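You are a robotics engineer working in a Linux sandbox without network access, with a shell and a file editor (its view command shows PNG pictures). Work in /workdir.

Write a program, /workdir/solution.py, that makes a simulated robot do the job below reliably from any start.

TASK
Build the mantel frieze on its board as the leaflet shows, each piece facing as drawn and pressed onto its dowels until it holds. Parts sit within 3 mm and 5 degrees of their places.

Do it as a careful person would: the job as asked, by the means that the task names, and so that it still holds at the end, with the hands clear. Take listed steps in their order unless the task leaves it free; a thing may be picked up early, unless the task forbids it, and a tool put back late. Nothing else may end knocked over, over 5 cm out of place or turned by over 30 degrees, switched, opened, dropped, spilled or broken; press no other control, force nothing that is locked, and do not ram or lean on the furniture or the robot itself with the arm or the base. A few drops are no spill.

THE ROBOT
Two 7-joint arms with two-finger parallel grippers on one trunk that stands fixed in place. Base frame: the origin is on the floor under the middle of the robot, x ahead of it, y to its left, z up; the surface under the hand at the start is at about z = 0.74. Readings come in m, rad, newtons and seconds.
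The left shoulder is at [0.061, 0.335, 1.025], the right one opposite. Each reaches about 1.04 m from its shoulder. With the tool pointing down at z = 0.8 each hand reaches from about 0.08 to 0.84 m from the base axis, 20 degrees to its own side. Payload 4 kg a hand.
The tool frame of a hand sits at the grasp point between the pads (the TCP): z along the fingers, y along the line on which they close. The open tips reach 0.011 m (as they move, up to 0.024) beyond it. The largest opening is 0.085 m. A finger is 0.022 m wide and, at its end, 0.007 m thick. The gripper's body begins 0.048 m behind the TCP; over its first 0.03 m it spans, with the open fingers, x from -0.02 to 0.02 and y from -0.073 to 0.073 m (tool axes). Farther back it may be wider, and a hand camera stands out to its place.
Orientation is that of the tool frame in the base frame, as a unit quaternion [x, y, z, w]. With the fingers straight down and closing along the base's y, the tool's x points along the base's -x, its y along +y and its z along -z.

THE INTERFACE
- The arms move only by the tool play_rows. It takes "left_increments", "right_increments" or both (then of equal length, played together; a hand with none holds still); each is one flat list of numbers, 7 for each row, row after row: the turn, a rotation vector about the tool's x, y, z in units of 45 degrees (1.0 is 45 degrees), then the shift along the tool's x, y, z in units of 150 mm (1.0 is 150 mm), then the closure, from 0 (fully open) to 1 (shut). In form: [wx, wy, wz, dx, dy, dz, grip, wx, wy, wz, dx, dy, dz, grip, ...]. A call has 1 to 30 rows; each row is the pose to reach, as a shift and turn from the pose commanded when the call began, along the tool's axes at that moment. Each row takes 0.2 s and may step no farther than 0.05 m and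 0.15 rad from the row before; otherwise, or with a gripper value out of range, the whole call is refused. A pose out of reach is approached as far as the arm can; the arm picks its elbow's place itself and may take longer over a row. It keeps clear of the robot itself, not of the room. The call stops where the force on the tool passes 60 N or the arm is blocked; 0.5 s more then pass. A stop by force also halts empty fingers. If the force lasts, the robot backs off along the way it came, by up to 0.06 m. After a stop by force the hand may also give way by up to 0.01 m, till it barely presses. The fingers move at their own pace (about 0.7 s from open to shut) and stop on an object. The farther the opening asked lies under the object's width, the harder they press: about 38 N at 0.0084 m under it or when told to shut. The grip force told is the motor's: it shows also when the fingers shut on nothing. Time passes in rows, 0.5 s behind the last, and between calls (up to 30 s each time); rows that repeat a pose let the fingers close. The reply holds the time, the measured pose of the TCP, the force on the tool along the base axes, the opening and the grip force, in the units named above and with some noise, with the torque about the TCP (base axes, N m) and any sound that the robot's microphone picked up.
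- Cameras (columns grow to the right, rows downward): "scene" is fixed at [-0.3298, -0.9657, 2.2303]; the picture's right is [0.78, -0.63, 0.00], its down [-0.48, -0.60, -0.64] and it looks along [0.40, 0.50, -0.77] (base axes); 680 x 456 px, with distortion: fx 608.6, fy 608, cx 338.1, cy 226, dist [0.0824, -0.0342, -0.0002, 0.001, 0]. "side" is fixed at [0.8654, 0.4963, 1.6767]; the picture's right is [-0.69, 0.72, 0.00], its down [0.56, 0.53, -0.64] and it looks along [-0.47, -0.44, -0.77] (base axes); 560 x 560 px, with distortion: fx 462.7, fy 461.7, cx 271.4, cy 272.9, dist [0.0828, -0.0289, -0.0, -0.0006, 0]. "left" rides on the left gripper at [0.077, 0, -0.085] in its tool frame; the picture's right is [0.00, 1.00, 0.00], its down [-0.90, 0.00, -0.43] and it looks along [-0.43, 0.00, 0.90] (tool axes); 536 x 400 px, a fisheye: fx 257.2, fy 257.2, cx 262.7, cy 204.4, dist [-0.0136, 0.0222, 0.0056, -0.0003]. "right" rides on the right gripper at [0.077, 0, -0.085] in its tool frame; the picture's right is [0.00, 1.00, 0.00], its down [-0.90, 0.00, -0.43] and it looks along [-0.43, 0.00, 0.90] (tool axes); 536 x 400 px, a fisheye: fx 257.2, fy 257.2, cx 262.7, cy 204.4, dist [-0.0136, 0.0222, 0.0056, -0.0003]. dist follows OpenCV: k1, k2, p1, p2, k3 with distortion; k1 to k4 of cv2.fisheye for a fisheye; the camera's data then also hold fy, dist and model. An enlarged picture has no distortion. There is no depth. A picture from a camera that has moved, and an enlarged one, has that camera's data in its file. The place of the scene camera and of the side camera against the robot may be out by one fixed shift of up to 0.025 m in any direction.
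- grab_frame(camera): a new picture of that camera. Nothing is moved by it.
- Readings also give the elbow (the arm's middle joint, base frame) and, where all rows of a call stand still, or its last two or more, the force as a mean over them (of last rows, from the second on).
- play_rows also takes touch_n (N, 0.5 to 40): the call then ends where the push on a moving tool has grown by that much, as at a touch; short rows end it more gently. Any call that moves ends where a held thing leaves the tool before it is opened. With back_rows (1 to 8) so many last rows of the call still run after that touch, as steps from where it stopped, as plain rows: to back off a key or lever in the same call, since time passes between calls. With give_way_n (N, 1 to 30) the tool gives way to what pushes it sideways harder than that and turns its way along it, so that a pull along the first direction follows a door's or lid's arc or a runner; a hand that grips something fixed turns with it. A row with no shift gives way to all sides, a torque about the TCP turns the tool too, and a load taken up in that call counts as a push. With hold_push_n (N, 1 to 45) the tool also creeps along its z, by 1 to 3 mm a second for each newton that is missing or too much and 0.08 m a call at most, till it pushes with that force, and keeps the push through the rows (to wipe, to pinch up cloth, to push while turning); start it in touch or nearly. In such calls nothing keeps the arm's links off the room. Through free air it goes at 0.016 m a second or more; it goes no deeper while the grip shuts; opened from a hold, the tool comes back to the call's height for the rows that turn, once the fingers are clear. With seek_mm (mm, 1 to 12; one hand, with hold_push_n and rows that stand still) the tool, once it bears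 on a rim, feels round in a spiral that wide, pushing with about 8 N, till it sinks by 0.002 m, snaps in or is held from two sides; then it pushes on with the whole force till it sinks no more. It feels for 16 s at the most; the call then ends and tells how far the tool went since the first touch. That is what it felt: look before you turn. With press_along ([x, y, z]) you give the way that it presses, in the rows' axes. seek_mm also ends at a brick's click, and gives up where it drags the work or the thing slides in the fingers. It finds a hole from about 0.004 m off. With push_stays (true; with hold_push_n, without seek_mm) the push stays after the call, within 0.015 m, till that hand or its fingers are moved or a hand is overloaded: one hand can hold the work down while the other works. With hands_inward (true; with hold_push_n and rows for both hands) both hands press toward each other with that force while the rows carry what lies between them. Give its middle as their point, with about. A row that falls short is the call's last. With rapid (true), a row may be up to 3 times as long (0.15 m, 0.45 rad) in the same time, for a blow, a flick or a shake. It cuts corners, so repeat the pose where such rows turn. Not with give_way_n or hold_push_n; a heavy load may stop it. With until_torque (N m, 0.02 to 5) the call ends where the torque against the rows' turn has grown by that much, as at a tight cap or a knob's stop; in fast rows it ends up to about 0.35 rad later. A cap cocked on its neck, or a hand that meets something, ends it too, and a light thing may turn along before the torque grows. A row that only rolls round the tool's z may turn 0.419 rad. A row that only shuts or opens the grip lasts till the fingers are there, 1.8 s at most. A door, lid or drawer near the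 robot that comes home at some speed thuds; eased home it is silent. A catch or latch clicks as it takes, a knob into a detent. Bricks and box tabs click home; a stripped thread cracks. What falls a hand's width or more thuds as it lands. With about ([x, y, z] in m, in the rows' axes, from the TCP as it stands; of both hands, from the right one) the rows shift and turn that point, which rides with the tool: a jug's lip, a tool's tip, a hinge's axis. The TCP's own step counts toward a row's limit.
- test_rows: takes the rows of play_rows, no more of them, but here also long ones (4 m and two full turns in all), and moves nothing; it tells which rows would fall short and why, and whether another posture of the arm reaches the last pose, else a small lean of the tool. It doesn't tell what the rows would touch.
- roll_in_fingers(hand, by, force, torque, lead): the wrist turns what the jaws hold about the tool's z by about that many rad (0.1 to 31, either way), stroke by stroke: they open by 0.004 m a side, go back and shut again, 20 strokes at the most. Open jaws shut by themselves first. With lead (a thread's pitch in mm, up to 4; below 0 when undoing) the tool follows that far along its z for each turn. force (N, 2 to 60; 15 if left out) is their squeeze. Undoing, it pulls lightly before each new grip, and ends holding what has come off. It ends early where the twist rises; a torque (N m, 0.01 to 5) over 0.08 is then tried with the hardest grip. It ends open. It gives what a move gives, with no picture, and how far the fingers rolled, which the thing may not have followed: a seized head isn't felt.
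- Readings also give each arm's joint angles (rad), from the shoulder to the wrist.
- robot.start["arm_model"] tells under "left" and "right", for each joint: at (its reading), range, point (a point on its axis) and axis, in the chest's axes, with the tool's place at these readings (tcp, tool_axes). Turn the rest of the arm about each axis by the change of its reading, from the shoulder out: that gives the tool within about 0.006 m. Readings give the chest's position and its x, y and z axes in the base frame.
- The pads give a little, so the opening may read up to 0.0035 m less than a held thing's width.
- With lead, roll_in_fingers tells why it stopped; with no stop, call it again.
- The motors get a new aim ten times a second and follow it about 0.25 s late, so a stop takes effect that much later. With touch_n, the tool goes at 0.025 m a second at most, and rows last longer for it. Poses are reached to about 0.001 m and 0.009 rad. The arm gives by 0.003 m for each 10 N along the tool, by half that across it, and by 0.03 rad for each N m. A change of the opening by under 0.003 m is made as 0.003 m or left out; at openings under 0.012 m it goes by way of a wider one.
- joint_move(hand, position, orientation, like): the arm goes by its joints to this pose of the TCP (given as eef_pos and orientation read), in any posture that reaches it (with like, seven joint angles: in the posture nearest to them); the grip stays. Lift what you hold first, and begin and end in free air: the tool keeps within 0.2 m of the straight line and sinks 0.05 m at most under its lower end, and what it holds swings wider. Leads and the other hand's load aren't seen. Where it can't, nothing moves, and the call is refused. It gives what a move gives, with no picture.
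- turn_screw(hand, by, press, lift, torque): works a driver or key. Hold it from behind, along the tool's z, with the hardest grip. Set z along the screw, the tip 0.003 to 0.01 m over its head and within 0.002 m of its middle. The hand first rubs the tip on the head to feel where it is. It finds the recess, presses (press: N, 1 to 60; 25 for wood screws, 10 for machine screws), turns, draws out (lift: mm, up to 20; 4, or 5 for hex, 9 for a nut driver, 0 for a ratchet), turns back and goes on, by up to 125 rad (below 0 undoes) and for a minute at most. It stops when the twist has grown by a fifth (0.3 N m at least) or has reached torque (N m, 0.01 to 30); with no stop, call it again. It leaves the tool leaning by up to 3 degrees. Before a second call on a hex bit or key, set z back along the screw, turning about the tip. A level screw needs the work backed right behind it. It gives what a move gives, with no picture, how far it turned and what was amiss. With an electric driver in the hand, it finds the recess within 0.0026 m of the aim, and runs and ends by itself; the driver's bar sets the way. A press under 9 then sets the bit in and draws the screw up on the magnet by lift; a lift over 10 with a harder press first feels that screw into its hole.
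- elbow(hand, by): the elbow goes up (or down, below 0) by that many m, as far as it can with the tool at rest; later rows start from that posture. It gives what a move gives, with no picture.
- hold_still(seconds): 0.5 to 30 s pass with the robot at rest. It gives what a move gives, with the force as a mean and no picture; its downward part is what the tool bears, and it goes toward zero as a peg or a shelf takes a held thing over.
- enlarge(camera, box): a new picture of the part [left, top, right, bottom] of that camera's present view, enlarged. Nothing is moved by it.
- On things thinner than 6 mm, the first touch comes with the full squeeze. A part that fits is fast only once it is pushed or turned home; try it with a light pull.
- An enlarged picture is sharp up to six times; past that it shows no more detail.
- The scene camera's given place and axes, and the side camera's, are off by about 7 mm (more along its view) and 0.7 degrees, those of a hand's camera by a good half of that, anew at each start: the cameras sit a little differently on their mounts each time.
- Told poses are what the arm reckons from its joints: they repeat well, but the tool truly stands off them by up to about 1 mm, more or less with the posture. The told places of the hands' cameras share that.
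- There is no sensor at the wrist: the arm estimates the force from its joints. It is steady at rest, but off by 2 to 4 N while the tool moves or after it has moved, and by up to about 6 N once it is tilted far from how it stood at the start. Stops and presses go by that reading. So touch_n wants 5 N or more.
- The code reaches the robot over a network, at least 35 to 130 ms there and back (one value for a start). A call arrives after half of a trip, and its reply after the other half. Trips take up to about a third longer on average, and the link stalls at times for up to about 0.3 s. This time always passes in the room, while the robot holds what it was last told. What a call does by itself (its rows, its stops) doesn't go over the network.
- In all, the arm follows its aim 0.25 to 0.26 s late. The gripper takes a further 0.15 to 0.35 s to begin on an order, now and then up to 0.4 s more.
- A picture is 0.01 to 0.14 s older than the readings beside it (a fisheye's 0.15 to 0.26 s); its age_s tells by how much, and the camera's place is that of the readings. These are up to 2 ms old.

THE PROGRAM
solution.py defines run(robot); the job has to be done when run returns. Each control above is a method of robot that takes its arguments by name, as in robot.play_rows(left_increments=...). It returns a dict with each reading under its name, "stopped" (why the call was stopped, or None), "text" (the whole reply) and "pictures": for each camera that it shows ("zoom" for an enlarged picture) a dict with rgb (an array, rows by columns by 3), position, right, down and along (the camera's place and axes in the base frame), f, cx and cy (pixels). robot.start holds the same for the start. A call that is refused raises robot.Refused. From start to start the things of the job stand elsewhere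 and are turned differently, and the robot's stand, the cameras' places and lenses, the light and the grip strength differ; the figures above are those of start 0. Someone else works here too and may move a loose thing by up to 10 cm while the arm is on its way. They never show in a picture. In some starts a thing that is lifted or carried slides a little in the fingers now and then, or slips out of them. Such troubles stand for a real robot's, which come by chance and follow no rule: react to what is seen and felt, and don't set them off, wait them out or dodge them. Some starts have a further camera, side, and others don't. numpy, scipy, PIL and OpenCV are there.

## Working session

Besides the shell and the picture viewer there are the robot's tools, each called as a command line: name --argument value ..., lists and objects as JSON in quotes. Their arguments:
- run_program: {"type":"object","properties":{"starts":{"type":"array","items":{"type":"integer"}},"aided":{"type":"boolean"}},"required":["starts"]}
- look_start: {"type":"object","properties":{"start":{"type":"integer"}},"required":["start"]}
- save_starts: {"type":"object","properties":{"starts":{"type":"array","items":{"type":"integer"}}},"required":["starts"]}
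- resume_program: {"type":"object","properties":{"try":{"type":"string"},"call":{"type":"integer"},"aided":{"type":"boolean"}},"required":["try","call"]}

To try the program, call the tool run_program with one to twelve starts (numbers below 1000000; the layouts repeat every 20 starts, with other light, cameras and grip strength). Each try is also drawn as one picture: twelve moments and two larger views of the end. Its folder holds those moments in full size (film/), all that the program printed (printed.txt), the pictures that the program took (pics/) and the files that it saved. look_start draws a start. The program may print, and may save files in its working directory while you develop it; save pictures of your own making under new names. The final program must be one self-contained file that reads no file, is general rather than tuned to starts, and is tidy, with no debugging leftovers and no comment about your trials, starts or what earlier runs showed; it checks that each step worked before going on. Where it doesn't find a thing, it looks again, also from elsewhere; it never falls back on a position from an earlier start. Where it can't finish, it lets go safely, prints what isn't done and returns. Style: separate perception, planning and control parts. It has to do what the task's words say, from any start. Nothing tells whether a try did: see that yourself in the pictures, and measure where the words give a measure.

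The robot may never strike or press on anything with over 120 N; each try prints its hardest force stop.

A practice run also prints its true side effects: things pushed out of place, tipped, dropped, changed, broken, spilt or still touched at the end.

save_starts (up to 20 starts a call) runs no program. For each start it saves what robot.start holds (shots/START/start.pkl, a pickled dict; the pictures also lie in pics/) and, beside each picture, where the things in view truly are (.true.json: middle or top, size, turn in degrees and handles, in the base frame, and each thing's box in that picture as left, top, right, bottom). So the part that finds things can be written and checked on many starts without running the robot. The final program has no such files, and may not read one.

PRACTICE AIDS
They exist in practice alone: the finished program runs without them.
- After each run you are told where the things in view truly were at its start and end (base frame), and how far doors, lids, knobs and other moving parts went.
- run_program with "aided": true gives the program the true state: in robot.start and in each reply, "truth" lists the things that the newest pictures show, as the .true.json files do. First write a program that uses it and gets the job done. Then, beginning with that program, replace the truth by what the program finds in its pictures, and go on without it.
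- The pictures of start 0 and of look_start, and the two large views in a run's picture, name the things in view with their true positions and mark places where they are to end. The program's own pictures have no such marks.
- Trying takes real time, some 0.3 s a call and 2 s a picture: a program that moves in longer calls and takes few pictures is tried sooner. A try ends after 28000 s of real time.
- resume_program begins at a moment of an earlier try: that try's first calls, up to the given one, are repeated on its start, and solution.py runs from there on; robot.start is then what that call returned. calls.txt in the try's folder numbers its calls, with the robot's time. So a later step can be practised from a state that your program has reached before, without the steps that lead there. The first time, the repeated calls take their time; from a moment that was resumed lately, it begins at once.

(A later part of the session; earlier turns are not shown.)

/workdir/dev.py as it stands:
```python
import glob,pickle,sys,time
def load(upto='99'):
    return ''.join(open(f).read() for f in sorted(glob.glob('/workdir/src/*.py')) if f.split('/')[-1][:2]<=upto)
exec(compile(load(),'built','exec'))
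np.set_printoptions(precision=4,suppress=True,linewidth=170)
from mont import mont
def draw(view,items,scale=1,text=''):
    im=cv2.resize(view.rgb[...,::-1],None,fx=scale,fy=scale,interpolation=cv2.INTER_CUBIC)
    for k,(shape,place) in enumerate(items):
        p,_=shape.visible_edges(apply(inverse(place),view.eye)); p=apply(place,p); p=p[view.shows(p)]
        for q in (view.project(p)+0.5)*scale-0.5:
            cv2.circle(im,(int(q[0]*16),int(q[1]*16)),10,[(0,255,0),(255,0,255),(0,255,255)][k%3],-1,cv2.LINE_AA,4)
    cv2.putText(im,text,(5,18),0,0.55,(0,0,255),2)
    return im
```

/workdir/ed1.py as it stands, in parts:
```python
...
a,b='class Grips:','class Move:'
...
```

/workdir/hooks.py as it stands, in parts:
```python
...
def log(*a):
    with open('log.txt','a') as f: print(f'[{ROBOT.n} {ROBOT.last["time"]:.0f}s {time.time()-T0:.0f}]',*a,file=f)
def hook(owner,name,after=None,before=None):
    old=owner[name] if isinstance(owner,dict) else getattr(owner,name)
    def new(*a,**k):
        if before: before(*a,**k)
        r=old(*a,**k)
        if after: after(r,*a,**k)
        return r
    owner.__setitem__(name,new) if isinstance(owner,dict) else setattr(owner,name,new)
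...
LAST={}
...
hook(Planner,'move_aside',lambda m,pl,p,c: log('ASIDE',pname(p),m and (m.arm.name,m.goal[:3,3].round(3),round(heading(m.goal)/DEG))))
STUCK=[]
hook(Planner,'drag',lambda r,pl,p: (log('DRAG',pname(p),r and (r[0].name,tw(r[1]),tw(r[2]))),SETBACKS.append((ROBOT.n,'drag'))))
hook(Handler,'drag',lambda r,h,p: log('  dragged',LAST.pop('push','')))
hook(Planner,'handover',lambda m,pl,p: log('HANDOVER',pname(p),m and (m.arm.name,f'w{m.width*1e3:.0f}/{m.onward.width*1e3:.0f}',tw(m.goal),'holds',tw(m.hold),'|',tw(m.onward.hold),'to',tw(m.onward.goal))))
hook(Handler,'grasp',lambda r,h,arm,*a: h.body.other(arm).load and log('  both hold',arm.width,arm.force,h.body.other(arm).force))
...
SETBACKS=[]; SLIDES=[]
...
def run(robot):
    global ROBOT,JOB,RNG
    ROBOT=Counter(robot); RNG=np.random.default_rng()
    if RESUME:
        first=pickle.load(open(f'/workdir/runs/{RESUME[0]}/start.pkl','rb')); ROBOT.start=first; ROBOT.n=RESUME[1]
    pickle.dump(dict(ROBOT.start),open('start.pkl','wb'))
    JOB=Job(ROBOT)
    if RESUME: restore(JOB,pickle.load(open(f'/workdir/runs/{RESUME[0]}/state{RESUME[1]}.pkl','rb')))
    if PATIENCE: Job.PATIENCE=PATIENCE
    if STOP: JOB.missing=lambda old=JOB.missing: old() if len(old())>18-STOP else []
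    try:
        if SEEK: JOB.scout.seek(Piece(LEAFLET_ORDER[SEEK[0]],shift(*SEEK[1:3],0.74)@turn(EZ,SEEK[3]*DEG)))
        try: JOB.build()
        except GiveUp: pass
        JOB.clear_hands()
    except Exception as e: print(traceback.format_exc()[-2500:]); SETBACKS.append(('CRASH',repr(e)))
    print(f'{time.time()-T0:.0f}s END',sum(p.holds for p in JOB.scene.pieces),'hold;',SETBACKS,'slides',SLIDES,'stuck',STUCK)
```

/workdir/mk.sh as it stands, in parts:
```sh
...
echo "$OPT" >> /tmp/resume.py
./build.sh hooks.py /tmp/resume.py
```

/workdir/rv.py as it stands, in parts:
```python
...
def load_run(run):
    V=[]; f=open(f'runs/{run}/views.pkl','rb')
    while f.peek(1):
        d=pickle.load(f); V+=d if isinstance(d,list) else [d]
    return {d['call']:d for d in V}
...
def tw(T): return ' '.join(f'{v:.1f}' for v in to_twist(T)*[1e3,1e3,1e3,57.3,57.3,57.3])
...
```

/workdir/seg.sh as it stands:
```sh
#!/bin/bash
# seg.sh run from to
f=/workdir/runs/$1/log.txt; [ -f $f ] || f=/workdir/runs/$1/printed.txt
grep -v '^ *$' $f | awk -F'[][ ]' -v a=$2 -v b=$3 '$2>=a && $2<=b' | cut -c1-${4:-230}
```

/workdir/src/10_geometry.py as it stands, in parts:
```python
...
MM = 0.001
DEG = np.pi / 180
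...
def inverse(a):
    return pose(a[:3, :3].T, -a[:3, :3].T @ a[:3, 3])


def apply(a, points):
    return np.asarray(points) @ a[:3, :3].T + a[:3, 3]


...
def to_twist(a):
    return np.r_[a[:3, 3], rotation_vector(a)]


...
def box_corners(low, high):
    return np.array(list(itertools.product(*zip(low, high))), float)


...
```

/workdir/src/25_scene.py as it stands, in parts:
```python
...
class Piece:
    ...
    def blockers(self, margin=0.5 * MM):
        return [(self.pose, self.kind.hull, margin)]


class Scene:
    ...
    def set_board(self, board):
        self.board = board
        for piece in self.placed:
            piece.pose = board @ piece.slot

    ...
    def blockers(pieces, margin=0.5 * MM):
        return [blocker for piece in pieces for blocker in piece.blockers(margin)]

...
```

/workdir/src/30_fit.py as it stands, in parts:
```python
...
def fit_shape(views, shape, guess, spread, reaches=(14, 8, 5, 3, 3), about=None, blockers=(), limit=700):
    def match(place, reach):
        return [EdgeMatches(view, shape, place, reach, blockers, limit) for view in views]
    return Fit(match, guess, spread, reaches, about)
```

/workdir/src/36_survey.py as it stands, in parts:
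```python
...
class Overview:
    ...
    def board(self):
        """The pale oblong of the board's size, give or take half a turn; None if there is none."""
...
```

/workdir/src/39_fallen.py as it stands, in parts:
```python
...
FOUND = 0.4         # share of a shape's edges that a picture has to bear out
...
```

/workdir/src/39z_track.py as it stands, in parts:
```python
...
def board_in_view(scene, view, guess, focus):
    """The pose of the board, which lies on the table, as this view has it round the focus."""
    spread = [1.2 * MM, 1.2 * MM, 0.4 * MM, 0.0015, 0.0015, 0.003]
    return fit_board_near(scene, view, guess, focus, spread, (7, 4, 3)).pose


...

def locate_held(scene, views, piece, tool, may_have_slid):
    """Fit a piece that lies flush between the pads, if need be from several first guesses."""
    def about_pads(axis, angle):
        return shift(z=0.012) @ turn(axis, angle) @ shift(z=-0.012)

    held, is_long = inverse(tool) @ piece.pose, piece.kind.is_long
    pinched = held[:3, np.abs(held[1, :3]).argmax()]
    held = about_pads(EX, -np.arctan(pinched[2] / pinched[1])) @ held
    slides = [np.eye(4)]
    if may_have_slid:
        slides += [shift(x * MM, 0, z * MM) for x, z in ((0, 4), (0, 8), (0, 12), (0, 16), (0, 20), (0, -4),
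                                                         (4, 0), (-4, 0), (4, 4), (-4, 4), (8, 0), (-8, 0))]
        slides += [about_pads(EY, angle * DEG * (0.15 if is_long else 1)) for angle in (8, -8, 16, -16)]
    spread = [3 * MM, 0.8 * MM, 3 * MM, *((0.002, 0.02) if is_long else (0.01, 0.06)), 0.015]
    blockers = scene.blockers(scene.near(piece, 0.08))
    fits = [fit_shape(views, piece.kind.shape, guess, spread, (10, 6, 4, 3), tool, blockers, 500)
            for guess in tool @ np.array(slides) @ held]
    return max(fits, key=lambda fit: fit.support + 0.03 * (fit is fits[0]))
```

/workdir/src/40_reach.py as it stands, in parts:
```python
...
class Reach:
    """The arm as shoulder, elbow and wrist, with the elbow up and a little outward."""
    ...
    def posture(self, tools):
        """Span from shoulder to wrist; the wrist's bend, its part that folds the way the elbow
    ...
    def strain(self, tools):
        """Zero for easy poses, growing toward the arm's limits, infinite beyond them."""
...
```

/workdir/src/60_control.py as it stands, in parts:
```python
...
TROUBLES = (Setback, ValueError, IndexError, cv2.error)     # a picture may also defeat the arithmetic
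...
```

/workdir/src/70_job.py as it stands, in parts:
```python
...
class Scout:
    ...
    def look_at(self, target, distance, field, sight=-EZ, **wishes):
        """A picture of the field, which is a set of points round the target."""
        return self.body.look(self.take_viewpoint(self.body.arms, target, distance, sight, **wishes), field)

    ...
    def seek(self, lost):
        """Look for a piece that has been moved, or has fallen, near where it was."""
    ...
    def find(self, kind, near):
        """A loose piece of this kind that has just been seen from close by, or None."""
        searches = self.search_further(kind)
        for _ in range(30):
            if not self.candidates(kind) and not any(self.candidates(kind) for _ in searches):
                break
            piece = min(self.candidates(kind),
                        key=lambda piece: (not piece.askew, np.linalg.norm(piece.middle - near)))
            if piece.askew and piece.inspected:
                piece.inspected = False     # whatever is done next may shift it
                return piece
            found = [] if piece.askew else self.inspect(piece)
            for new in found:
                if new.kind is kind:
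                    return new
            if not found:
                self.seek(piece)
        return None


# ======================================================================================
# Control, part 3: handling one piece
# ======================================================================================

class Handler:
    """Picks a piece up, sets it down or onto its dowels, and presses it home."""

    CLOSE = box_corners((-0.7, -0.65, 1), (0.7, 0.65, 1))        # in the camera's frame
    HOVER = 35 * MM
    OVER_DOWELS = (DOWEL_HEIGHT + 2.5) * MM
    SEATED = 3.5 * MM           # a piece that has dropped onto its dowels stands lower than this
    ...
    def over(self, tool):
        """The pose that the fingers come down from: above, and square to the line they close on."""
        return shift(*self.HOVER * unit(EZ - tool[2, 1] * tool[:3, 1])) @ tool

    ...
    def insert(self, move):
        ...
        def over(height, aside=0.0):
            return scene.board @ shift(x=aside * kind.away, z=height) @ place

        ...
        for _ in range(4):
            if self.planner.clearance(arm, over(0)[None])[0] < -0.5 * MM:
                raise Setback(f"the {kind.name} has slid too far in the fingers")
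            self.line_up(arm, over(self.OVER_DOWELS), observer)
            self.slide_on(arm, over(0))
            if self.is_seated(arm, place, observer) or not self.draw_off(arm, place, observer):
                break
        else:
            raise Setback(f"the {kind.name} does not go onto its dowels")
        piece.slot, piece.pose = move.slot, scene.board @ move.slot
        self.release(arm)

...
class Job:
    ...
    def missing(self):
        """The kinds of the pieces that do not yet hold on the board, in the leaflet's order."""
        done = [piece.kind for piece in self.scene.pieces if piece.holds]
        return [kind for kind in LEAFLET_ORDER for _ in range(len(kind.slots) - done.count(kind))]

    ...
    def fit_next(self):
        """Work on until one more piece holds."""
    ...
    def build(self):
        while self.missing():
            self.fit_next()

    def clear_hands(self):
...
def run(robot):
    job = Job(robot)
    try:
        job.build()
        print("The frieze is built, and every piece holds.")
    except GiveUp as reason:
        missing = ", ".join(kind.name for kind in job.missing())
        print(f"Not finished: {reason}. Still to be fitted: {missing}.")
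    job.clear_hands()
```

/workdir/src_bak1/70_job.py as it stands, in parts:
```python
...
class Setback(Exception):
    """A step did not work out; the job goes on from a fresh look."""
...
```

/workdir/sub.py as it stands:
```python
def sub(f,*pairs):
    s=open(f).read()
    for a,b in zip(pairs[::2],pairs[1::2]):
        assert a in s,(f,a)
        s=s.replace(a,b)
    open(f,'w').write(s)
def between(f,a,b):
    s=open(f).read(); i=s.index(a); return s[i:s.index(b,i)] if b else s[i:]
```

View /workdir/runs/045_start94/film.png

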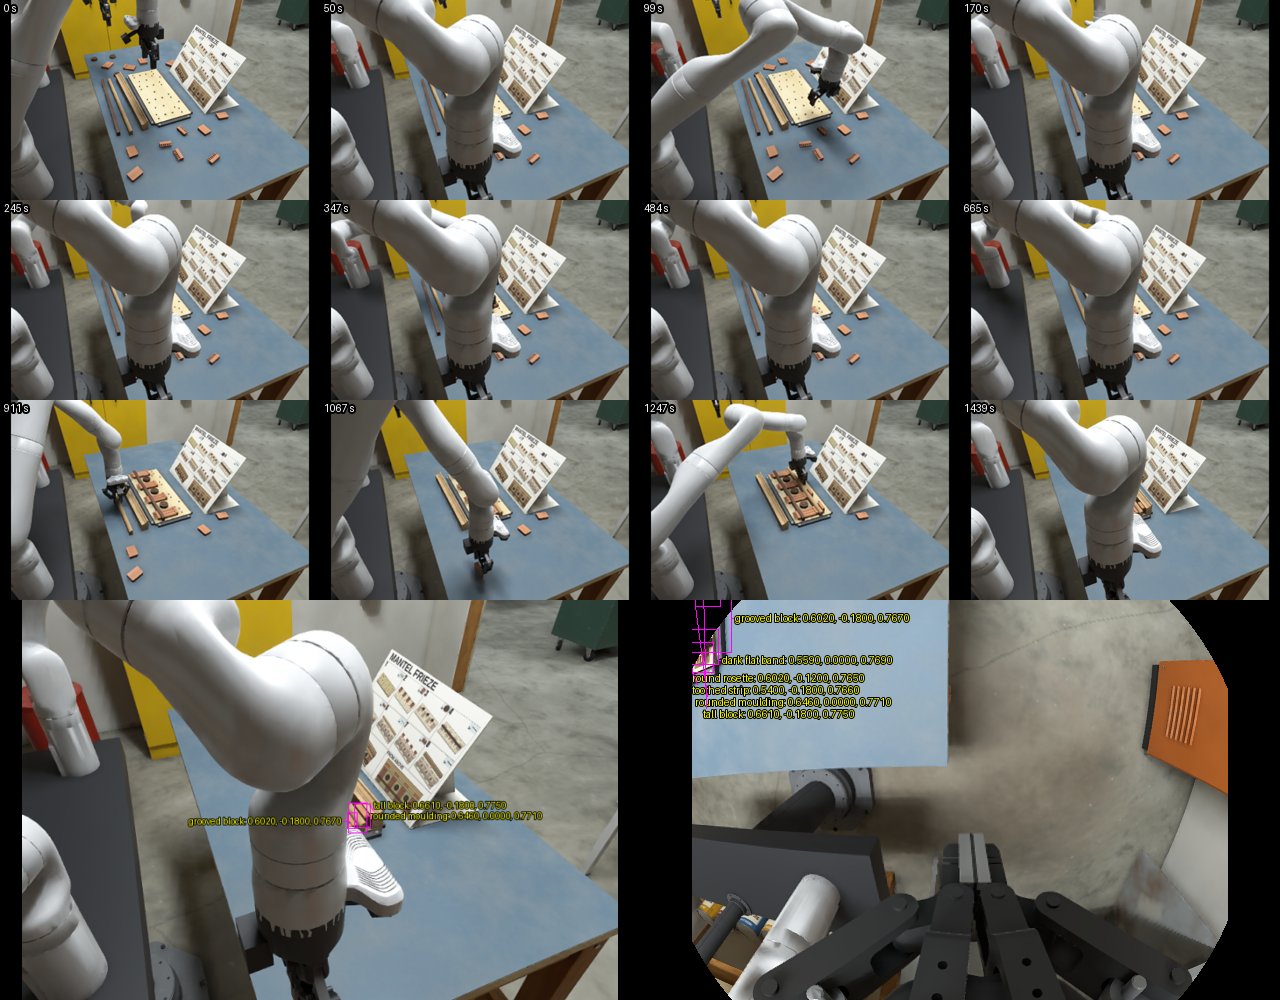

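```bash
cd /workdir; grep -c "push True" runs/0[34]*/log.txt | awk -F: '{s+=$2} END {print s}'; grep "push False" runs/0[234]*/log.txt | cut -c1-260; for r in runs/04[45]*; do echo -n "$(grep -c 'snap' $r/log.txt) "; done; echo; cat src/45_plan.py | head -230
```

```text
865
18 18 18 18 18 18 18 18 18 18 18 18 18 18 18 18 18 18 18 18 18 18 18 18 
# ======================================================================================
# Planning, part 2: grips, and the moves that bring a piece to its place
# ======================================================================================

FINGER_SLACK = 8 * MM       # the fingers open this much wider than the piece
LIFT = shift(z=46 * MM)     # every grip must also be in reach this far up
STAND_OFF = shift(z=-0.1)   # along the tool: from where a hand comes in to take over from the other
STEEPEST = 62 * DEG         # the most that a gripping hand may lean
CLEAR_SIGHT = np.array([-np.sin(7 * DEG), 0, np.cos(7 * DEG)])      # from the camera, past the fingers
VIEWING_ATTITUDES = np.array([hand_pose((0, 0, 0), yaw * DEG, pitch * DEG) @ turn(EX, roll * DEG)
                              for yaw in range(0, 360, 15) for pitch in range(-57, 44, 10)
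                              for roll in range(-40, 41, 10)])


def tilt_of(tools):
    return np.arccos(np.clip(-tools[..., 2, 2], -1, 1))


def fingertips_on(point, yaw, pitch):
    """The tool's pose when its shut fingertips bear on this point of a level face."""
    tool = hand_pose((0, 0, 0), yaw, pitch)
    return shift(*point - tool[:3, :3] @ (0.011 * np.sign(pitch), 0, finger_reach(0.0))) @ tool


class Grips:
    """The ways to hold one kind of piece: tool poses in the piece's frame, widths and costs."""

    def __init__(self, kind):
        self.groups, poses, costs = [], [], []
        for axis, extra in kind.pinches.items():
            width = kind.high[axis] - kind.low[axis]
            tools, cost = self._across(kind, axis, width)
            if not len(tools):
                continue
            throat = finger_reach(width) - (0.052 if width < 0.035 else 0.046)
            knuckles = (-0.019, -width / 2, -0.06), (0.019, width / 2, throat)
            palm = Boxes([(np.eye(4), [*hand_boxes(width)[6:], knuckles])])
            free = palm.gaps(tools, Boxes([(np.eye(4), kind.boxes)]), 5 * MM) > 3 * MM
            self.groups.append((width, len(poses) + np.arange(free.sum())))
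            poses.extend(tools[free])
            costs.extend(cost[free] + extra)
        self.poses, self.costs = np.array(poses), np.array(costs)
        self.widths = np.concatenate([np.full(len(members), width) for width, members in self.groups])

    @staticmethod
    def _across(kind, axis, width):
        """Grips that close along this axis; they cost more the less they cover and the farther off centre."""
        closing, first, second = np.roll(np.eye(3), -axis, 0)
        low, high = np.clip(kind.boxes[0], -0.06, 0.06)
        low[axis] = high[axis] = kind.middle[axis]
        face = np.array(list(itertools.product(*[np.arange(a + 0.5 * MM, b, MM) if b > a else [a]
                                                 for a, b in zip(low, high)])))
        floors = np.unique([-rest[2, :3].round(6) + 0.0 for rest in kind.all_rests], axis=0)
        angles, gaps = np.arange(0, 360, 10), [1.7, 5.5, 10, 18, 27]        # gaps: under the fingertips
        offsets = [0] if kind is ROSETTE else [0, 3.5, -3.5, 7, -7, 12, -12, 18, -18]
        if kind.is_long:
            angles, gaps = np.arange(0, 360, 7.5), gaps + [8.7, 14, 29]
            offsets = [0, 6, -6, 12, -12, 19, -19, 27, -27]
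        tools, costs = [], []
        for angle, offset in itertools.product(angles * DEG, offsets):
            along = np.cos(angle) * first + np.sin(angle) * second
            across = np.cross(closing, along)
            line = (low + high) / 2 + offset * MM * across
            drops = [((kind.hull.corners @ down).max() - line @ down - 0.011 * abs(across @ down), down)
                     for down in floors if along @ down > np.cos(STEEPEST)]
            depths = {round((drop - gap * MM) / (along @ down), 4) for drop, down in drops for gap in gaps}
            for depth in depths:
                tip = line + depth * along
                behind = (tip - face) @ along
                held = (np.abs((face - tip) @ across) < 0.011) & (behind > 0) & (behind < 0.036)
                if held.sum() < (70 if kind.is_long else 40):
                    continue
                lever = face[held].mean(0) - kind.middle
                cost = (2.0 * max(1 - held.sum() / 240, 0) ** 1.5
                        + (lever[1] / 0.016 if kind.is_long else np.linalg.norm(lever) / 0.018) ** 2)
                for side in (1, -1) if cost < 2.5 else ():
                    axes = np.c_[side * across, side * closing, along]
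                    tools.append(pose(axes, tip - finger_reach(width) * along))
                    costs.append(cost + 2.5 * (held.sum() < 70))
        return np.array(tools), np.array(costs)


class Move:
    """One arm takes a piece from one pose to another: a slot, a spot on the table, or the other hand."""

    def __init__(self, piece, arm, start, hold, width, goal, slot):
        self.piece, self.arm, self.start, self.goal, self.slot = piece, arm, start, goal, slot
        self.hold, self.width = hold, width     # the tool's pose in the piece's frame; the width gripped
        self.onward = None                      # the other hand's move


class Planner:
    """Chooses grips, moves and poses of the hands, from the scene as it is believed to be."""

    REGRIP_COST = 2.5

    def __init__(self, scene, arms):
        self.scene, self.arms = scene, arms
        self.grips = {kind: Grips(kind) for kind in LEAFLET_ORDER}
        self.failures = []      # (arm, tool pose) that did not work

    def _other(self, arm):
        return self.arms[1 - self.arms.index(arm)]

    def _strain(self, arm, tools, lifts=(np.eye(4), LIFT)):
        """The arm's strain at these poses, and a penalty near those that have failed."""
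        strain = np.mean([arm.reach.strain(lift @ tools) for lift in lifts], 0)
        for failed, tool in self.failures:
            if failed is arm:
                strain = strain + 2.0 * ((np.linalg.norm(tools[..., :3, 3] - tool[:3, 3], axis=-1) < 0.03)
                                         & ((tools[..., :3, :3] * tool[:3, :3]).sum((-1, -2)) > 2.85))
        return strain

    def _rate(self, grips, places, obstacles=None, easy_tilt=38 * DEG):
        """Cost of each arm and grip at each of these poses, which differ only by level moves."""
        costs = np.full((len(places), len(self.arms), len(grips.poses)), np.inf, np.float32)
        for width, members in grips.groups:
            hand = Boxes([(np.eye(4), hand_boxes(width, FINGER_SLACK))])
            tools = places[0] @ grips.poses[members]
            clear = hand.lowest(tools) > self.scene.table_height + 1.0 * MM
            members = members[clear & (tilt_of(tools) < STEEPEST)]
            tools = np.array(places)[:, None] @ grips.poses[members]
            cost = np.stack([self._strain(arm, tools) for arm in self.arms], 1)
            cost += (tilt_of(tools[0]) / easy_tilt) ** 2
            if obstacles is not None:
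                in_reach = np.isfinite(cost).any(1)
                gaps = np.zeros(in_reach.shape)
                gaps[in_reach] = hand.gaps(tools[in_reach], obstacles, 5 * MM)
                cost += np.where(gaps < 1.0 * MM, np.inf, 0.5 * (1 - gaps / (5 * MM)) ** 2)[:, None]
            costs[:, :, members] = cost
        return costs.reshape(len(places), -1)

    def _rolls(self, grips, places):
        """The wrist's roll for each arm and grip at each of these poses."""
        tools = np.array(places)[:, None] @ grips.poses
        return np.concatenate([arm.reach.posture(tools)[3] for arm in self.arms], 1)

    def _spots(self, piece, obstacles):
        """Free spots on the table: some that both arms reach best, some roomy ones near the piece,
        and for a strip those in the narrow lanes straight ahead."""
        points = Grid(self.scene.table_outline.min(0), self.scene.table_outline.max(0), 0.015,
                      self.scene.table_height + 0.008).points.reshape(-1, 3)
        local = np.einsum("pni,nij->pnj", points[:, None] - obstacles.middles, obstacles.axes)
        room = np.linalg.norm(np.maximum(np.abs(local) - obstacles.halves, 0), axis=2).min(1)
        room = np.minimum(room, self.scene.inside_table(points) - 0.015)
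        stretch = np.array([np.hypot(*(points - arm.reach.shoulder).T[:2]) for arm in self.arms])
        detour = np.linalg.norm(points - piece.middle, axis=1)
        wishes = [(stretch.max(0), 0.04, 0.03), (stretch.max(0), 0.07, 0.05),
                  (detour + np.abs(stretch.min(0) - 0.5), 0.07, 0.07)]
        if piece.kind.is_long:
            wishes.append((np.abs(points[:, 1]), 0.02, 0.014))
        spots = []
        for order, least, spacing in wishes:
            order = np.where(room > least, order, np.inf)
            for _ in range(12):
                best = order.argmin()
                if np.isfinite(order[best]):
                    spots.append((points[best], 1.5 * detour[best] + max(0.08 - room[best], 0) / 0.06))
                    order[np.linalg.norm(points - points[best], axis=1) < spacing] = np.inf
        return spots

    def _stages(self, piece, obstacles, rests):
        """Poses to set a piece down in, with their costs: one pair of arrays for each way to rest."""
        kind, spots = piece.kind, self._spots(piece, obstacles)
        body, yaws = Boxes([(np.eye(4), kind.boxes)]), heading(self.scene.board) + np.arange(12) * 30 * DEG
        for rest in rests if spots else ():
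            places = np.array([shift(*spot[:2], self.scene.table_height) @ turn(EZ, yaw) @ rest
                               for spot, _ in spots for yaw in yaws])
            corners = np.swapaxes(places[:, :3, :3] @ kind.hull.corners.T, 1, 2) + places[:, None, :3, 3]
            on_table = self.scene.inside_table(corners).min(1) > 0.015
            free = on_table & (body.gaps(places, obstacles, 0.02) > 0.012)
            if free.any():
                yield places[free], np.repeat([extra for _, extra in spots], 12)[free]

    def clearance(self, arm, places):
        """Room round the hand that lets go of its load at each of these poses."""
        hand = Boxes([(np.eye(4), hand_boxes(arm.width, FINGER_SLACK))])
        return hand.gaps(places @ arm.hold, self.scene.obstacles(without=arm.load), 5 * MM)

    def resting_place(self, arm):
        """A pose on the table in which the arm can leave its load as it now holds it, or None."""
        piece, hand = arm.load, Boxes([(np.eye(4), hand_boxes(arm.width, FINGER_SLACK))])
        tools = np.array(piece.kind.all_rests) @ arm.hold
        rest = piece.kind.all_rests[np.argmin(tilt_of(tools) + np.maximum(-hand.lowest(tools), 0) / (5 * MM))]
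        for places, costs in self._stages(piece, self.scene.obstacles(without=piece), [rest]):
            tools = places @ arm.hold
            costs = costs + self._strain(arm, tools) + 0.4 * turn_between(arm.aim, tools)
            costs[self.clearance(arm, places) < 3 * MM] = np.inf
            if np.isfinite(costs.min()):
                return places[costs.argmin()]
        return None

    def _takings(self, piece, obstacles):
        """Cost of each arm and grip at the piece as it lies, with a row for each of its symmetries."""
        grips = self.grips[piece.kind]
        costs = [self._rate(grips, [piece.pose @ symmetry], obstacles) for symmetry in piece.kind.symmetries]
        return np.concatenate(costs) + np.tile(grips.costs, len(self.arms))

    def _move(self, piece, takings, choice, goal, slot=None):
        grips = self.grips[piece.kind]
        arm, grip = divmod(choice, len(grips.poses))
        start = piece.pose @ piece.kind.symmetries[takings[:, choice].argmin()]
        return Move(piece, self.arms[arm], start, grips.poses[grip], grips.widths[grip], goal, slot)

    def crowding(self, piece):
        """The loose pieces that lie close to this one, the closest first."""
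        body = Boxes([(np.eye(4), piece.kind.boxes)])
        gaps = {other: body.gaps(piece.pose[None], Boxes([(other.pose, other.kind.boxes)]), 0.06)[0]
                for other in self.scene.loose if other is not piece}
        return sorted((other for other in gaps if gaps[other] < 0.04), key=gaps.get)

    def move_aside(self, piece, crowded):
        """A move that leaves the piece on the table, well away from the crowded one, or None."""
        obstacles, grips = self.scene.obstacles(without=piece), self.grips[piece.kind]
        takings, rest = self._takings(piece, obstacles), piece.kind.nearest_rest(piece.pose)
        room = [(crowded.pose, [(crowded.kind.low - 0.03, crowded.kind.high + 0.03)])]
        for places, extras in self._stages(piece, self.scene.obstacles(piece, room), [rest]):
            extras = extras + 0.4 * turn_between(piece.pose, places)
            best = np.argsort((self._rate(grips, places) + takings.min(0)).min(1) + extras)[:20]
            costs = self._rate(grips, places[best], obstacles) + takings.min(0) + extras[best, None]
            stage, choice = np.unravel_index(costs.argmin(), costs.shape)
            if np.isfinite(costs[stage, choice]):
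                return self._move(piece, takings, choice, places[best[stage]])
        return None

    def next_move(self, piece):
        """The first move of the cheapest way to bring the piece to a free slot, or None."""
        kind, obstacles = piece.kind, self.scene.obstacles(without=piece)
        grips = self.grips[kind]
        gripping = np.tile(grips.costs, len(self.arms))
```

```bash
cd /workdir; cat src/45_plan.py | tail -n +231; cat src/40_reach.py
```

```text
        ends = [(self.scene.board @ slot @ symmetry, slot)
                for slot in self.scene.free_slots(kind) for symmetry in kind.symmetries]
        takings = self._takings(piece, obstacles)
        at_end = self._rate(grips, [end for end, _ in ends], obstacles, 25 * DEG)
        first, last = takings.min(0), at_end.min(0)
        cost = (first + last).min()
        if cost > self.REGRIP_COST + first.min() + (last + gripping).min():
            rest = kind.nearest_rest(piece.pose)
            further = kind.rests if rest[2, 2] < -0.5 else [kind.rests[0], rest]
            for rests, count in ((kind.rests[:1], 1), (further, 3)):
                staged = self._by_stages(piece, obstacles, rests, count, first, last, cost)
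                if staged:
                    return self._move(piece, takings, *staged)
                if np.isfinite(cost):
                    break
        if not np.isfinite(cost):
            return None
        spins = (self._rolls(grips, piece.pose @ kind.symmetries)[:, None]
                 - self._rolls(grips, [end for end, _ in ends]))
        costs = takings[:, None] + at_end + (0.3 if kind.is_long else 0.1) * np.abs(spins)
        _, end, choice = np.unravel_index(costs.argmin(), costs.shape)
        return self._move(piece, costs[:, end], choice, *ends[end])

    def _by_stages(self, piece, obstacles, rests, count, first, last, ceiling):
        """First grip and first stage of the best way by up to so many stages, if it beats the ceiling.

        Grips at a stage are only checked against the obstacles once a best way leads through it."""
        grips = self.grips[piece.kind]
        gripping = np.tile(grips.costs, len(self.arms)).astype(np.float32)
        groups = list(self._stages(piece, obstacles, rests))
        if not groups:
            return None
        stages, extras = map(np.concatenate, zip(*groups))
        costs = np.concatenate([self._rate(grips, places) for places, _ in groups])
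        extras = extras + self.REGRIP_COST
        checked = set()
        while len(checked) < 150:
            onward, levels = last, []
            for _ in range(count):
                from_stage = (costs + (gripping + onward)).min(1) + extras
                levels.append((onward, from_stage))
                onward = np.minimum(last, (costs + from_stage[:, None].astype(np.float32)).min(0))
            choice = grip = (first + onward).argmin()
            if not first[choice] + onward[choice] < ceiling - 1e-3:
                return None
            chain = []
            for onward, from_stage in levels[::-1]:
                stage = (costs[:, grip] + from_stage).argmin()
                if last[grip] <= costs[stage, grip] + from_stage[stage]:
                    break
                chain.append(stage)
                grip = (costs[stage] + gripping + onward).argmin()
            if checked.issuperset(chain):
                return choice, stages[chain[0]]
            for stage in set(chain) - checked:
                costs[stage] = self._rate(grips, [stages[stage]], obstacles)[0]
                checked.add(stage)
        return None

    def handover(self, piece):
        """A move that stands a toppled piece up by passing it from hand to hand, or None.
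        A strip that lies upside down is first laid on its side."""
        kind, obstacles = piece.kind, self.scene.obstacles(without=piece)
        grips, takings = self.grips[kind], self._takings(piece, obstacles)
        if piece.pose[2, 2] > 0.7 or not np.isfinite(takings).any():
            return None
        sides = [rest for rest in kind.rests[::-1] if abs(rest[2, 2]) < 0.1]
        rests = sides if kind.is_long and piece.pose[2, 2] < -0.7 else kind.rests[:1]
        for places, extras in self._stages(piece, obstacles, rests):
            some = np.argsort(self._rate(grips, places).min(1) + extras)[:150:5]
            leavings = self._rate(grips, places[some], obstacles) + extras[some, None]
            first, last = takings.min(0).reshape(2, -1), leavings.min(0).reshape(2, -1) + grips.costs
            ways = [(*way, giver) for giver, arm in enumerate(self.arms)
                    for way in self._meetings(kind, arm, first[giver], last[1 - giver], obstacles)]
            if ways:
                _, give, take, symmetry, meeting, giver = min(ways, key=lambda way: way[0])
                move = self._move(piece, takings, giver * len(grips.poses) + give, meeting)
                stage = some[leavings[:, (1 - giver) * len(grips.poses) + take].argmin()]
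                move.onward = Move(piece, self.arms[1 - giver], meeting, symmetry @ grips.poses[take],
                                   grips.widths[take], places[stage] @ inverse(symmetry), None)
                return move
        return None

    def _meetings(self, kind, giver, first, last, obstacles):
        """Pairs of grips that keep clear of each other, each as (cost, the giver's grip, the taker's grip,
        the symmetry that this goes with, the piece's pose in the air)."""
        grips, taker, table = self.grips[kind], self._other(giver), self.scene.table_height
        body = Boxes([(np.eye(4), kind.boxes)])
        spots = np.array([shift(x, 0, table + 0.17) @ turn(EZ, yaw)
                          for x in (0.38, 0.45, 0.52) for yaw in np.arange(24) * 15 * DEG])
        gives = np.argsort(first)[:np.isfinite(first).sum()]
        for give in gives[::len(gives) // 80 + 1]:
            giving = Boxes([(grips.poses[give], hand_boxes(grips.widths[give], FINGER_SLACK))])
            for (width, members), symmetry in itertools.product(grips.groups, kind.symmetries):
                members = members[np.isfinite(last[members])]
                tools = symmetry @ grips.poses[members]
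                gaps = Boxes([(np.eye(4), hand_boxes(width, FINGER_SLACK))]).gaps(tools, giving, 0.02)
                costs = np.where(gaps > 8 * MM, last[members] - gaps / 0.01, np.inf)
                if not np.isfinite(costs).any():
                    continue
                holds = grips.poses[give], tools[costs.argmin()]
                places = spots @ tipped_onto(holds[0][:3, 2] + holds[1][:3, 2]) @ shift(*-kind.middle)
                hands = [(giver, places @ holds[0]), (taker, places @ holds[1])]
                apart = sum(arm.reach.wrist(tool)[:, 1] * arm.side for arm, tool in hands)
                strain = sum(self._strain(arm, tool, (np.eye(4),)) + arm.reach.strain(tool @ STAND_OFF)
                             for arm, tool in hands)
                room = np.minimum(body.gaps(places, obstacles, 0.1), body.lowest(places) - table)
                strain = np.where((apart > 0.25) & (room > 0.03), strain - 4 * apart - 15 * room, np.inf)
                if np.isfinite(strain).any():
                    yield (first[give] + costs.min() + strain.min(), give, members[costs.argmin()], symmetry,
                           places[strain.argmin()])

    def _slides(self, piece, obstacles, height):
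        """Level ways, with their costs, along which a piece that is held down at this height can be slid
        without tipping over or meeting anything; each way is an array of shifts."""
        kind, body = piece.kind, Boxes([(np.eye(4), piece.kind.boxes)])
        for direction in np.c_[circle(1, 24), np.zeros(24)] @ turn(EZ, heading(self.scene.board))[:3, :3].T:
            footing = ((kind.high - kind.low) / 2 / (np.abs(direction @ piece.pose[:3, :3]) + 1e-6)).min()
            way = np.array([shift(*direction * length) for length in np.arange(11) * 0.01])
            gaps = body.gaps(way @ piece.pose, obstacles, 0.04)
            inside = np.array([self.scene.inside_table(apply(place, kind.hull.corners)).min()
                               for place in way @ piece.pose])
            free = (gaps > min(gaps[0], 5 * MM) - 0.3 * MM) & (inside > min(inside[0], 0.015) - 0.3 * MM)
            for end in (3, 6, 10):
                if footing > 0.6 * height and free[:end + 1].all():
                    gripping = self._takings(Piece(kind, way[end] @ piece.pose), obstacles).min()
                    yield min(gripping, 10) + 0.1 * end - gaps[end] / 0.02, way[:end + 1]

    def drag(self, piece):
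        """Arm, pose and shift for shut fingertips to slide a piece to where it can be gripped, or None."""
        obstacles, hand = self.scene.obstacles(without=piece), Boxes([(np.eye(4), hand_boxes(0.0))])
        top = np.r_[piece.middle[:2], apply(piece.pose, piece.kind.hull.corners)[:, 2].max()]
        tools = np.array([fingertips_on(top, yaw * DEG, pitch * DEG)
                          for yaw in range(0, 360, 15) for pitch in range(-50, 51, 10)])
        slides = self._slides(piece, obstacles, top[2] - self.scene.table_height)
        for _, way in sorted(slides, key=lambda slide: slide[0]):
            room = np.min([hand.gaps(step @ shift(z=-3 * MM) @ tools, obstacles, 0.01) for step in way], 0)
            costs = np.array([self._strain(arm, tools) + self._strain(arm, way[-1] @ tools)
                              for arm in self.arms])
            costs += np.where(room > 2 * MM, (tilt_of(tools) / (25 * DEG)) ** 2 - room / 0.01, np.inf)
            arm, best = np.unravel_index(costs.argmin(), costs.shape)
            if np.isfinite(costs[arm, best]):
                return self.arms[arm], tools[best], way[-1]
        return None

    def press_pose(self, piece, offset):
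        """Arm and pose whose shut fingertips bear on the crown of a piece that is home, or None."""
        kind, hand = piece.kind, Boxes([(np.eye(4), hand_boxes(0.0))])
        tools, costs = [], []
        for yaw, pitch, aside in itertools.product(np.arange(24) * 15 * DEG, np.arange(-40, 41, 8) * DEG,
                                                   np.array([0, 2, 4, 6]) * MM):
            if not pitch or aside <= 2 * MM:
                point = kind.crown + np.r_[offset, 0] + kind.away * aside * EX
                tools.append(piece.pose @ fingertips_on(point, yaw, pitch))
                costs.append((pitch / (20 * DEG)) ** 2 + 0.3 * bool(pitch) + aside / 0.01)
        tools = np.array(tools)
        gaps = hand.gaps(tools, self.scene.obstacles(without=piece), 4 * MM)
        clear = hand.gaps(shift(z=2 * MM) @ tools, Boxes([(piece.pose, kind.boxes)]), 2 * MM) > 1.0 * MM
        costs = np.where(clear & (gaps > 1.2 * MM), costs + (1 - gaps / (4 * MM)) ** 2, np.inf)
        costs = np.array([costs + self._strain(arm, tools) + 3 * np.linalg.norm(arm.aim[:3, 3] - piece.middle)
                          + 0.4 * turn_between(arm.aim, tools) for arm in self.arms])
        arm, best = np.unravel_index(costs.argmin(), costs.shape)
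        return (self.arms[arm], tools[best]) if np.isfinite(costs[arm, best]) else None

    def viewpoint(self, arm, target, distance, sight=-EZ, attitude=None, wide=None):
        """Cost and pose of a hand that sees the target from about that distance and direction.

        It may be asked to keep near an attitude, or to lay the picture's width along a line."""
        tools = VIEWING_ATTITUDES.copy()
        sights = tools[:, :3, :3] @ CLEAR_SIGHT
        tools[:, :3, 3] = target - distance * sights - tools[:, :3, :3] @ arm.mount[:3, 3]
        costs = (self._strain(arm, tools, (np.eye(4),)) + 2 * np.linalg.norm(target - arm.reach.shoulder)
                 + (np.arccos(np.clip(sights @ unit(np.asarray(sight)), -1, 1)) / (14 * DEG)) ** 2)
        costs += 0.4 * turn_between(arm.aim, tools) if attitude is None else 2 * turn_between(attitude, tools)
        if wide is not None:
            costs += 12 * (1 - (tools[:, :3, 1] @ wide) ** 2)
        order = np.argsort(costs)[:min(300, np.isfinite(costs).sum())]
        hand = Boxes([(np.eye(4), hand_boxes(arm.opening))])
        obstacles = self._obstacles_for(arm) if self._other(arm).load else self.scene.obstacles()
        free = order[hand.gaps(tools[order], obstacles, 0.03) > 0.025]
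        return (costs[free[0]], tools[free[0]]) if len(free) else (np.inf, None)

    def clear_above(self, arm):
        """The lowest pose straight over the hand's at which the fingers can open and shut freely."""
        hand = Boxes([(np.eye(4), [box for opening in np.linspace(0, max(arm.width, arm.opening), 5)
                                   for box in hand_boxes(opening)[:4]])])
        tools = np.array([shift(z=height) @ arm.aim for height in np.arange(0, 0.1, 0.005)])
        free = hand.gaps(tools, self.scene.obstacles(), 0.01) > 0.006
        return tools[free.argmax() if free.any() else -1]

    def _obstacles_for(self, arm):
        """The things on the table, and the other hand."""
        other = self._other(arm)
        room = hand_boxes(other.opening) + np.array([-0.015, 0.015])[:, None]
        return self.scene.obstacles(arm.load, [(other.aim, room)])

    def route(self, arm, goal):
        """Rows that lead straight up, across just over everything on the way, and straight down."""
        carried = [(inverse(arm.hold), arm.load.kind.boxes)] if arm.load else []
        widths = (arm.width,) if arm.load else (arm.width, arm.opening)
        body = Boxes([(np.eye(4), hand_boxes(width)) for width in widths] + carried)
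        obstacles = self._obstacles_for(arm)
        way = arm.reach.sweep(arm.aim, goal, arm.joints[6])
        lowest = body.lowest(np.array(way))
        best, best_gap = None, -np.inf
        for floor in self.scene.table_height + np.array([0.04, 0.052, 0.066, 0.085, 0.12, 0.18, 0.28, 0.33]):
            across = [arm.reach.pulled_in(shift(z=max(floor - low, 0)) @ tool)
                      for tool, low in zip(way, lowest)]
            dense = across[:1] + [tool for a, b in zip(across, across[1:]) for tool in straight(a, b, 0.012)]
            gap = body.gaps(np.array(dense), obstacles, 0.011).min()
            if gap > best_gap + 1e-4:
                best, best_gap = across, gap
            if gap > 0.0105:
                break
        rows = straight(arm.aim, best[0], 0.015) + best[:1]
        for a, b in zip(best, best[1:]):
            rows += straight(a, b, 0.045, turn_step=0.14)
        return rows + best[-1:] + straight(best[-1], goal, 0.015)


# ======================================================================================
# Planning, part 1: what an arm can reach, and paths
# ======================================================================================

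HAND_DOWN = turn(EY, np.pi)


def hand_pose(position, yaw=0.0, pitch=0.0):
    """Tool pointing down, turned by yaw; a positive pitch swings the camera's side down."""
    return shift(*position) @ turn(EZ, yaw) @ turn(EY, -pitch) @ HAND_DOWN


def straight(start, goal, step, count=None, turn_step=0.12):
    twist = to_twist(inverse(start) @ goal)
    count = count or int(np.ceil(max(np.linalg.norm(twist[:3]) / step,
                                     np.linalg.norm(twist[3:]) / turn_step, 0.5)))
    return [start @ from_twist(twist * (k + 1) / count) for k in range(count)]


def swing_and_spin(tool):
    """A tool's attitude as a spin about the vertical, followed by a swing away from it."""
    axis = np.cross(-EZ, tool[:3, 2])
    swing = unit(axis) * np.arctan2(np.linalg.norm(axis), -tool[2, 2])
    return swing, heading(from_twist(np.r_[0, 0, 0, -swing]) @ tool @ HAND_DOWN)


class Reach:
    """The arm as shoulder, elbow and wrist, with the elbow up and a little outward."""

    SPAN = (0.27, 0.733)
    BEND = 1.95
    RAISE = 80 * DEG    # of the upper arm: through the upright, the shoulder's joints would flip
    ROLL = 3.2      # a little past the joint's stop: the elbow makes up for that

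    def __init__(self, model, start):
        axes, origin = np.array(start["chest axes"]), np.array(start["chest position"])
        points = np.array(model["point"]) @ axes + origin
        tcp = np.array(model["tcp"]) @ axes + origin
        self.shoulder, self.side = points[1], np.sign(points[1, 1])
        self.upper, self.fore = np.linalg.norm(points[[3, 5]] - points[[1, 3]], axis=1)
        self.hand = np.linalg.norm(tcp - points[5])
        tool = pose((np.array(model["tool_axes"]) @ axes).T, tcp)
        self.roll_sign = np.sign(np.array(model["axis"][6]) @ axes @ tool[:3, 2])
        self.roll_zero = 0.0
        self.roll_zero = model["at"][6] - self._roll(tool, unit(points[5] - points[3]))

    def wrist(self, tools):
        return tools[..., :3, 3] - self.hand * tools[..., :3, 2]

    def _roll(self, tools, forearm):
        across, along = (tools[..., :3, 1] * forearm).sum(-1), (tools[..., :3, 0] * forearm).sum(-1)
        return wrap(self.roll_zero - self.roll_sign * np.arctan2(across, along))

    def posture(self, tools):
        """Span from shoulder to wrist; the wrist's bend, its part that folds the way the elbow
        does, and its roll."""
        line = self.wrist(tools) - self.shoulder
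        span = np.linalg.norm(line, axis=-1, keepdims=True)
        line = line / span
        foot = np.clip((self.upper ** 2 - self.fore ** 2 + span ** 2) / (2 * span), 0, self.upper)
        outward = self.side * unit(np.cross(EZ, line))
        raised = unit(self.side * np.cross(line, outward) + 0.25 * outward)
        forearm = unit((span - foot) * line - np.sqrt(self.upper ** 2 - foot ** 2) * raised)
        bend = np.arccos(np.clip((forearm * tools[..., :3, 2]).sum(-1), -1, 1))
        fold = (np.cross(forearm, tools[..., :3, 2]) * np.cross(raised, line)).sum(-1)
        return span[..., 0], bend, fold, self._roll(tools, forearm)

    def strain(self, tools):
        """Zero for easy poses, growing toward the arm's limits, infinite beyond them."""
        span, bend, fold, roll = self.posture(tools)
        near_limits = (np.maximum(span - 0.69, 0) / 0.04 + np.maximum(0.33 - span, 0) / 0.06
                       + np.maximum(np.abs(roll) - 2.85, 0) / 0.4 + np.maximum(0.45 - fold, 0) / 0.3)
        line = self.wrist(tools) - self.shoulder
        possible = ((span > self.SPAN[0]) & (span < self.SPAN[1]) & (bend < self.BEND) & (fold > 0.15)
                    & (np.linalg.norm(line[..., :2], axis=-1) > self._nearest(line[..., 2])))
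        return np.where(possible, near_limits, np.inf)

    def _nearest(self, height):
        """How near the wrist may come to the shoulder's vertical, at this height over the shoulder."""
        drop = self.upper * np.sin(self.RAISE) - height
        return self.upper * np.cos(self.RAISE) + np.sqrt(np.maximum(self.fore ** 2 - drop ** 2, 0))

    def pulled_in(self, tool):
        """The pose, shifted level toward or away from the shoulder as far as the reach demands."""
        line = self.wrist(tool) - self.shoulder
        near, far = np.sqrt(np.maximum(np.square(self.SPAN) - line[2] ** 2, 0))
        flat = np.linalg.norm(line[:2])
        return shift(*line[:2] * (np.clip(flat, max(near, self._nearest(line[2])), far) / flat - 1)) @ tool

    def sweep(self, start, goal, roll):
        """A way from pose to pose that spins the way round that the wrist's roll allows."""
        (swing0, spin0), (swing1, spin1) = swing_and_spin(start), swing_and_spin(goal)
        ways = []
        for spin in wrap(spin1 - spin0) + 2 * np.pi * np.array([0, -1, 1]):
            length = max((abs(spin) + np.linalg.norm(swing1 - swing0)) / 0.12,
                         np.linalg.norm(goal[:3, 3] - start[:3, 3]) / 0.035)
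            tools = np.array([shift(*start[:3, 3] * (1 - share) + goal[:3, 3] * share)
                              @ from_twist(np.r_[0, 0, 0, swing0 * (1 - share) + swing1 * share])
                              @ turn(EZ, spin0 + spin * share) @ HAND_DOWN
                              for share in np.linspace(0, 1, int(length) + 2)])
            rolls = np.unwrap(np.r_[roll, self.posture(tools)[3]])
            ways.append((max(abs(rolls[-1]), self.ROLL), abs(spin), list(tools)))
        return min(ways, key=lambda way: way[:2])[2]
```

```bash
cd /workdir; ./seg.sh 045_start101 408 417 250; cat > t57.py <<'E'
from rv import *
import pickle
run='045_start101'; R=load_run(run); st=pickle.load(open(f'runs/{run}/start.pkl','rb'))
for c in (424,427,433,435,441,449,457):
    d=R[c]; r=Reach(st['arm_model'][d['arm']],st); a=[a for a in d['state']['arms'] if a['name']==d['arm']][0]
    print(c,d['arm'],a['pose'][:3,3],a['pose'][:3,2],np.array(r.posture(a['pose'])),r.strain(a['pose']),a['joints'],tw(inverse(a['aim'])@a['pose']))
print(st['arm_model']['right']['range'], r.upper,r.fore,r.hand)
E
python3 t57.py; sed -n '428,434p' runs/045_start101/calls.txt | cut -c1-300
```

```text
[410 754s 607]    ! None snap
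[411 756s 608]   push True right tilt 0 z0 797.8  799.4:0,0,7 799.3:-2,-2,13 799.2:-3,-3,19 798.2:-4,-3,23
[411 756s 608] == checkpoint toothed strip
[414 762s 611] refresh [0, 0, 1, 1, 0, 4, 1] toot0(0.428,-0.397,62) 0.17
[414 762s 612] refresh [0, 0, 1, 1, 0, 4, 1] 
[414 762s 612] MOVE toothed strip right w48 tilt 20/20 to [0.545 0.28  0.758] slot q [-0.414  0.66  -0.339]
[417 770s 616] track True 0.66 -0.7 -0.4 -0.7 -0.0 0.1 -0.1
424 right [0.5283 0.2807 0.8197] [ 0.3445  0.0023 -0.9388] [ 0.7169  1.2882  0.8083 -1.1495] 0.6718208379026508 [ 1.201  1.293  0.853  0.504 -0.546  1.272 -0.876] 0.0 -0.3 -0.3 0.0 -0.0 -0.0
427 right [0.5309 0.2805 0.7945] [ 0.358   0.0113 -0.9337] [ 0.7108  1.2062  0.7736 -1.1848] 0.5203341682514157 [ 1.22   1.311  0.846  0.569 -0.545  1.187 -0.862] 0.1 -0.3 -0.1 0.2 -0.0 0.0
433 right [0.5319 0.2808 0.7893] [ 0.39   -0.0012 -0.9208] [ 0.7093  1.1917  0.7443 -1.2253] 0.48166363771849074 [ 1.241  1.321  0.86   0.586 -0.524  1.161 -0.887] -0.2 -0.5 -0.5 -0.1 0.0 0.0
435 right [0.5325 0.2798 0.7947] [ 0.39   -0.0031 -0.9208] [ 0.7096  1.2018  0.7482 -1.2196] 0.49044049330125017 [ 1.239  1.314  0.86   0.581 -0.52   1.171 -0.887] 0.1 0.3 0.2 -0.1 0.0 -0.0
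441 right [0.5321 0.2812 0.7893] [ 0.3994  0.0055 -0.9168] [ 0.7064  1.1682  0.7299 -1.2395] 0.4100762150348797 [ 1.25   1.314  0.857  0.607 -0.515  1.138 -0.885] -0.2 -0.2 -0.2 0.0 0.0 0.0
449 right [0.5321 0.2828 0.7905] [ 0.4105  0.0115 -0.9118] [ 0.7045  1.1519  0.7167 -1.2562] 0.362741733194874 [ 1.269  1.312  0.885  0.635 -0.539  1.115 -0.876] -0.1 -0.4 -0.2 0.1 -0.0 -0.0
457 right [0.5324 0.2812 0.7898] [ 0.3994  0.0016 -0.9168] [ 0.7076  1.1783  0.7333 -1.2346] 0.44088363226574 [ 1.251  1.319  0.874  0.6   -0.532  1.148 -0.88 ] -0.2 -0.5 -0.5 0.0 -0.0 -0.0
[[-3.05433, 3.05433], [-2.19911, 2.19911], [-3.05433, 3.05433], [0.03491, 2.53073], [-3.05433, 3.05433], [-2.04204, 2.04204], [-3.05433, 3.05433]] 0.4207358910290397 0.3144212938081643 0.3095014539545815
428 790.0 s play_rows
429 791.5 s play_rows
430 793.9 s play_rows
431 796.4 s play_rows
432 797.2 s play_rows
433 797.3 s enlarge
434 798.8 s play_rows
```

```bash
cd /workdir; python3 - <<'E'
from sub import *
sub('src/70_job.py','''        else:
            raise Setback(f"the {kind.name} does not go onto its dowels")
''','''        else:
            self.planner.failures.append((arm, over(0) @ arm.hold))
            raise Setback(f"the {kind.name} does not go onto its dowels")
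''','''            if not found:
                self.seek(piece)
        return None
''','''            if not found:
                self.seek(piece)
        return None

    def review(self):
        """Look the frieze over; returns the pieces that no picture shows in their places."""
        scene, doubted = self.scene, self.scene.placed
        for y in (0.14, 0, -0.14):
            target = apply(scene.board, (0, y, 0.02))
            field = target + box_corners((-0.1, -0.1, 0), (0.1, 0.1, 0))
            view = self.look_at(target, 0.22, field, (0.25, -4 * y, -1))
            scene.set_board(board_in_view(scene, view, scene.board, target))
            doubted = [piece for piece in doubted if not is_in_place(scene, view, piece)]
        return doubted
''','''        while self.missing():
            self.fit_next()
''','''        """Fit every piece, look the whole over, and tell how it stands."""
        while self.missing():
            self.fit_next()
        try:
            doubted = ", ".join(piece.kind.name for piece in self.scout.review())
        except TROUBLES as setback:
            return f"Every piece was pressed home, but a last look failed: {setback}."
        if doubted:
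            return f"Every piece was pressed home, but a last look did not show these in place: {doubted}."
        return "The frieze is built: every piece holds, and is seen in its place."
''','''        job.build()
        print("The frieze is built, and every piece holds.")
''','''        print(job.build())
''')
sub('src/39z_track.py','''def locate_held(''','''def is_in_place(scene, view, piece):
    """Whether the picture shows this piece within 3 mm and 5 degrees of its place on the board."""
    others = scene.blockers(other for other in scene.placed if other is not piece)
    spread = [3 * MM] * 3 + [3 * MM / max(piece.kind.high[1], 0.06)] * 3
    fit = fit_shape([view], piece.kind.shape, piece.pose, spread, (9, 5, 3), blockers=others)
    miss = to_twist(inverse(piece.pose) @ fit.pose)
    return (fit.support > FOUND and fit.matches[0].length > 0.08
            and np.linalg.norm(miss[:3]) < 3 * MM and np.linalg.norm(miss[3:]) < 5 * DEG)


def locate_held(''')
sub('hooks.py','''        try: JOB.build()
''','''        try: SETBACKS.append(JOB.build()[:16 if not STOP else 0])
''','''STUCK=[]
''','''STUCK=[]
hook(G,'fit_shape',lambda r,*a,**k: LAST.update(shape=r))
hook(G,'is_in_place',lambda r,sc,v,p: LAST['shape'].matches[0].length>0 and log('  review',r,p.kind.name[:4],round(p.slot[1,3],2),f"{LAST['shape'].support:.2f} {LAST['shape'].matches[0].length:.2f}",tw(inverse(p.pose)@LAST['shape'].pose)))
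''')
E
awk 'length>110' src/*.py; ls runs/045_start94/state*.pkl | sed 's/.*state//;s/.pkl//' | sort -n | tail -2;  ls runs/045_start103/state*.pkl | sed 's/.*state//;s/.pkl//' | sort -n | tail -2
```

```text
724
756
616
644
```

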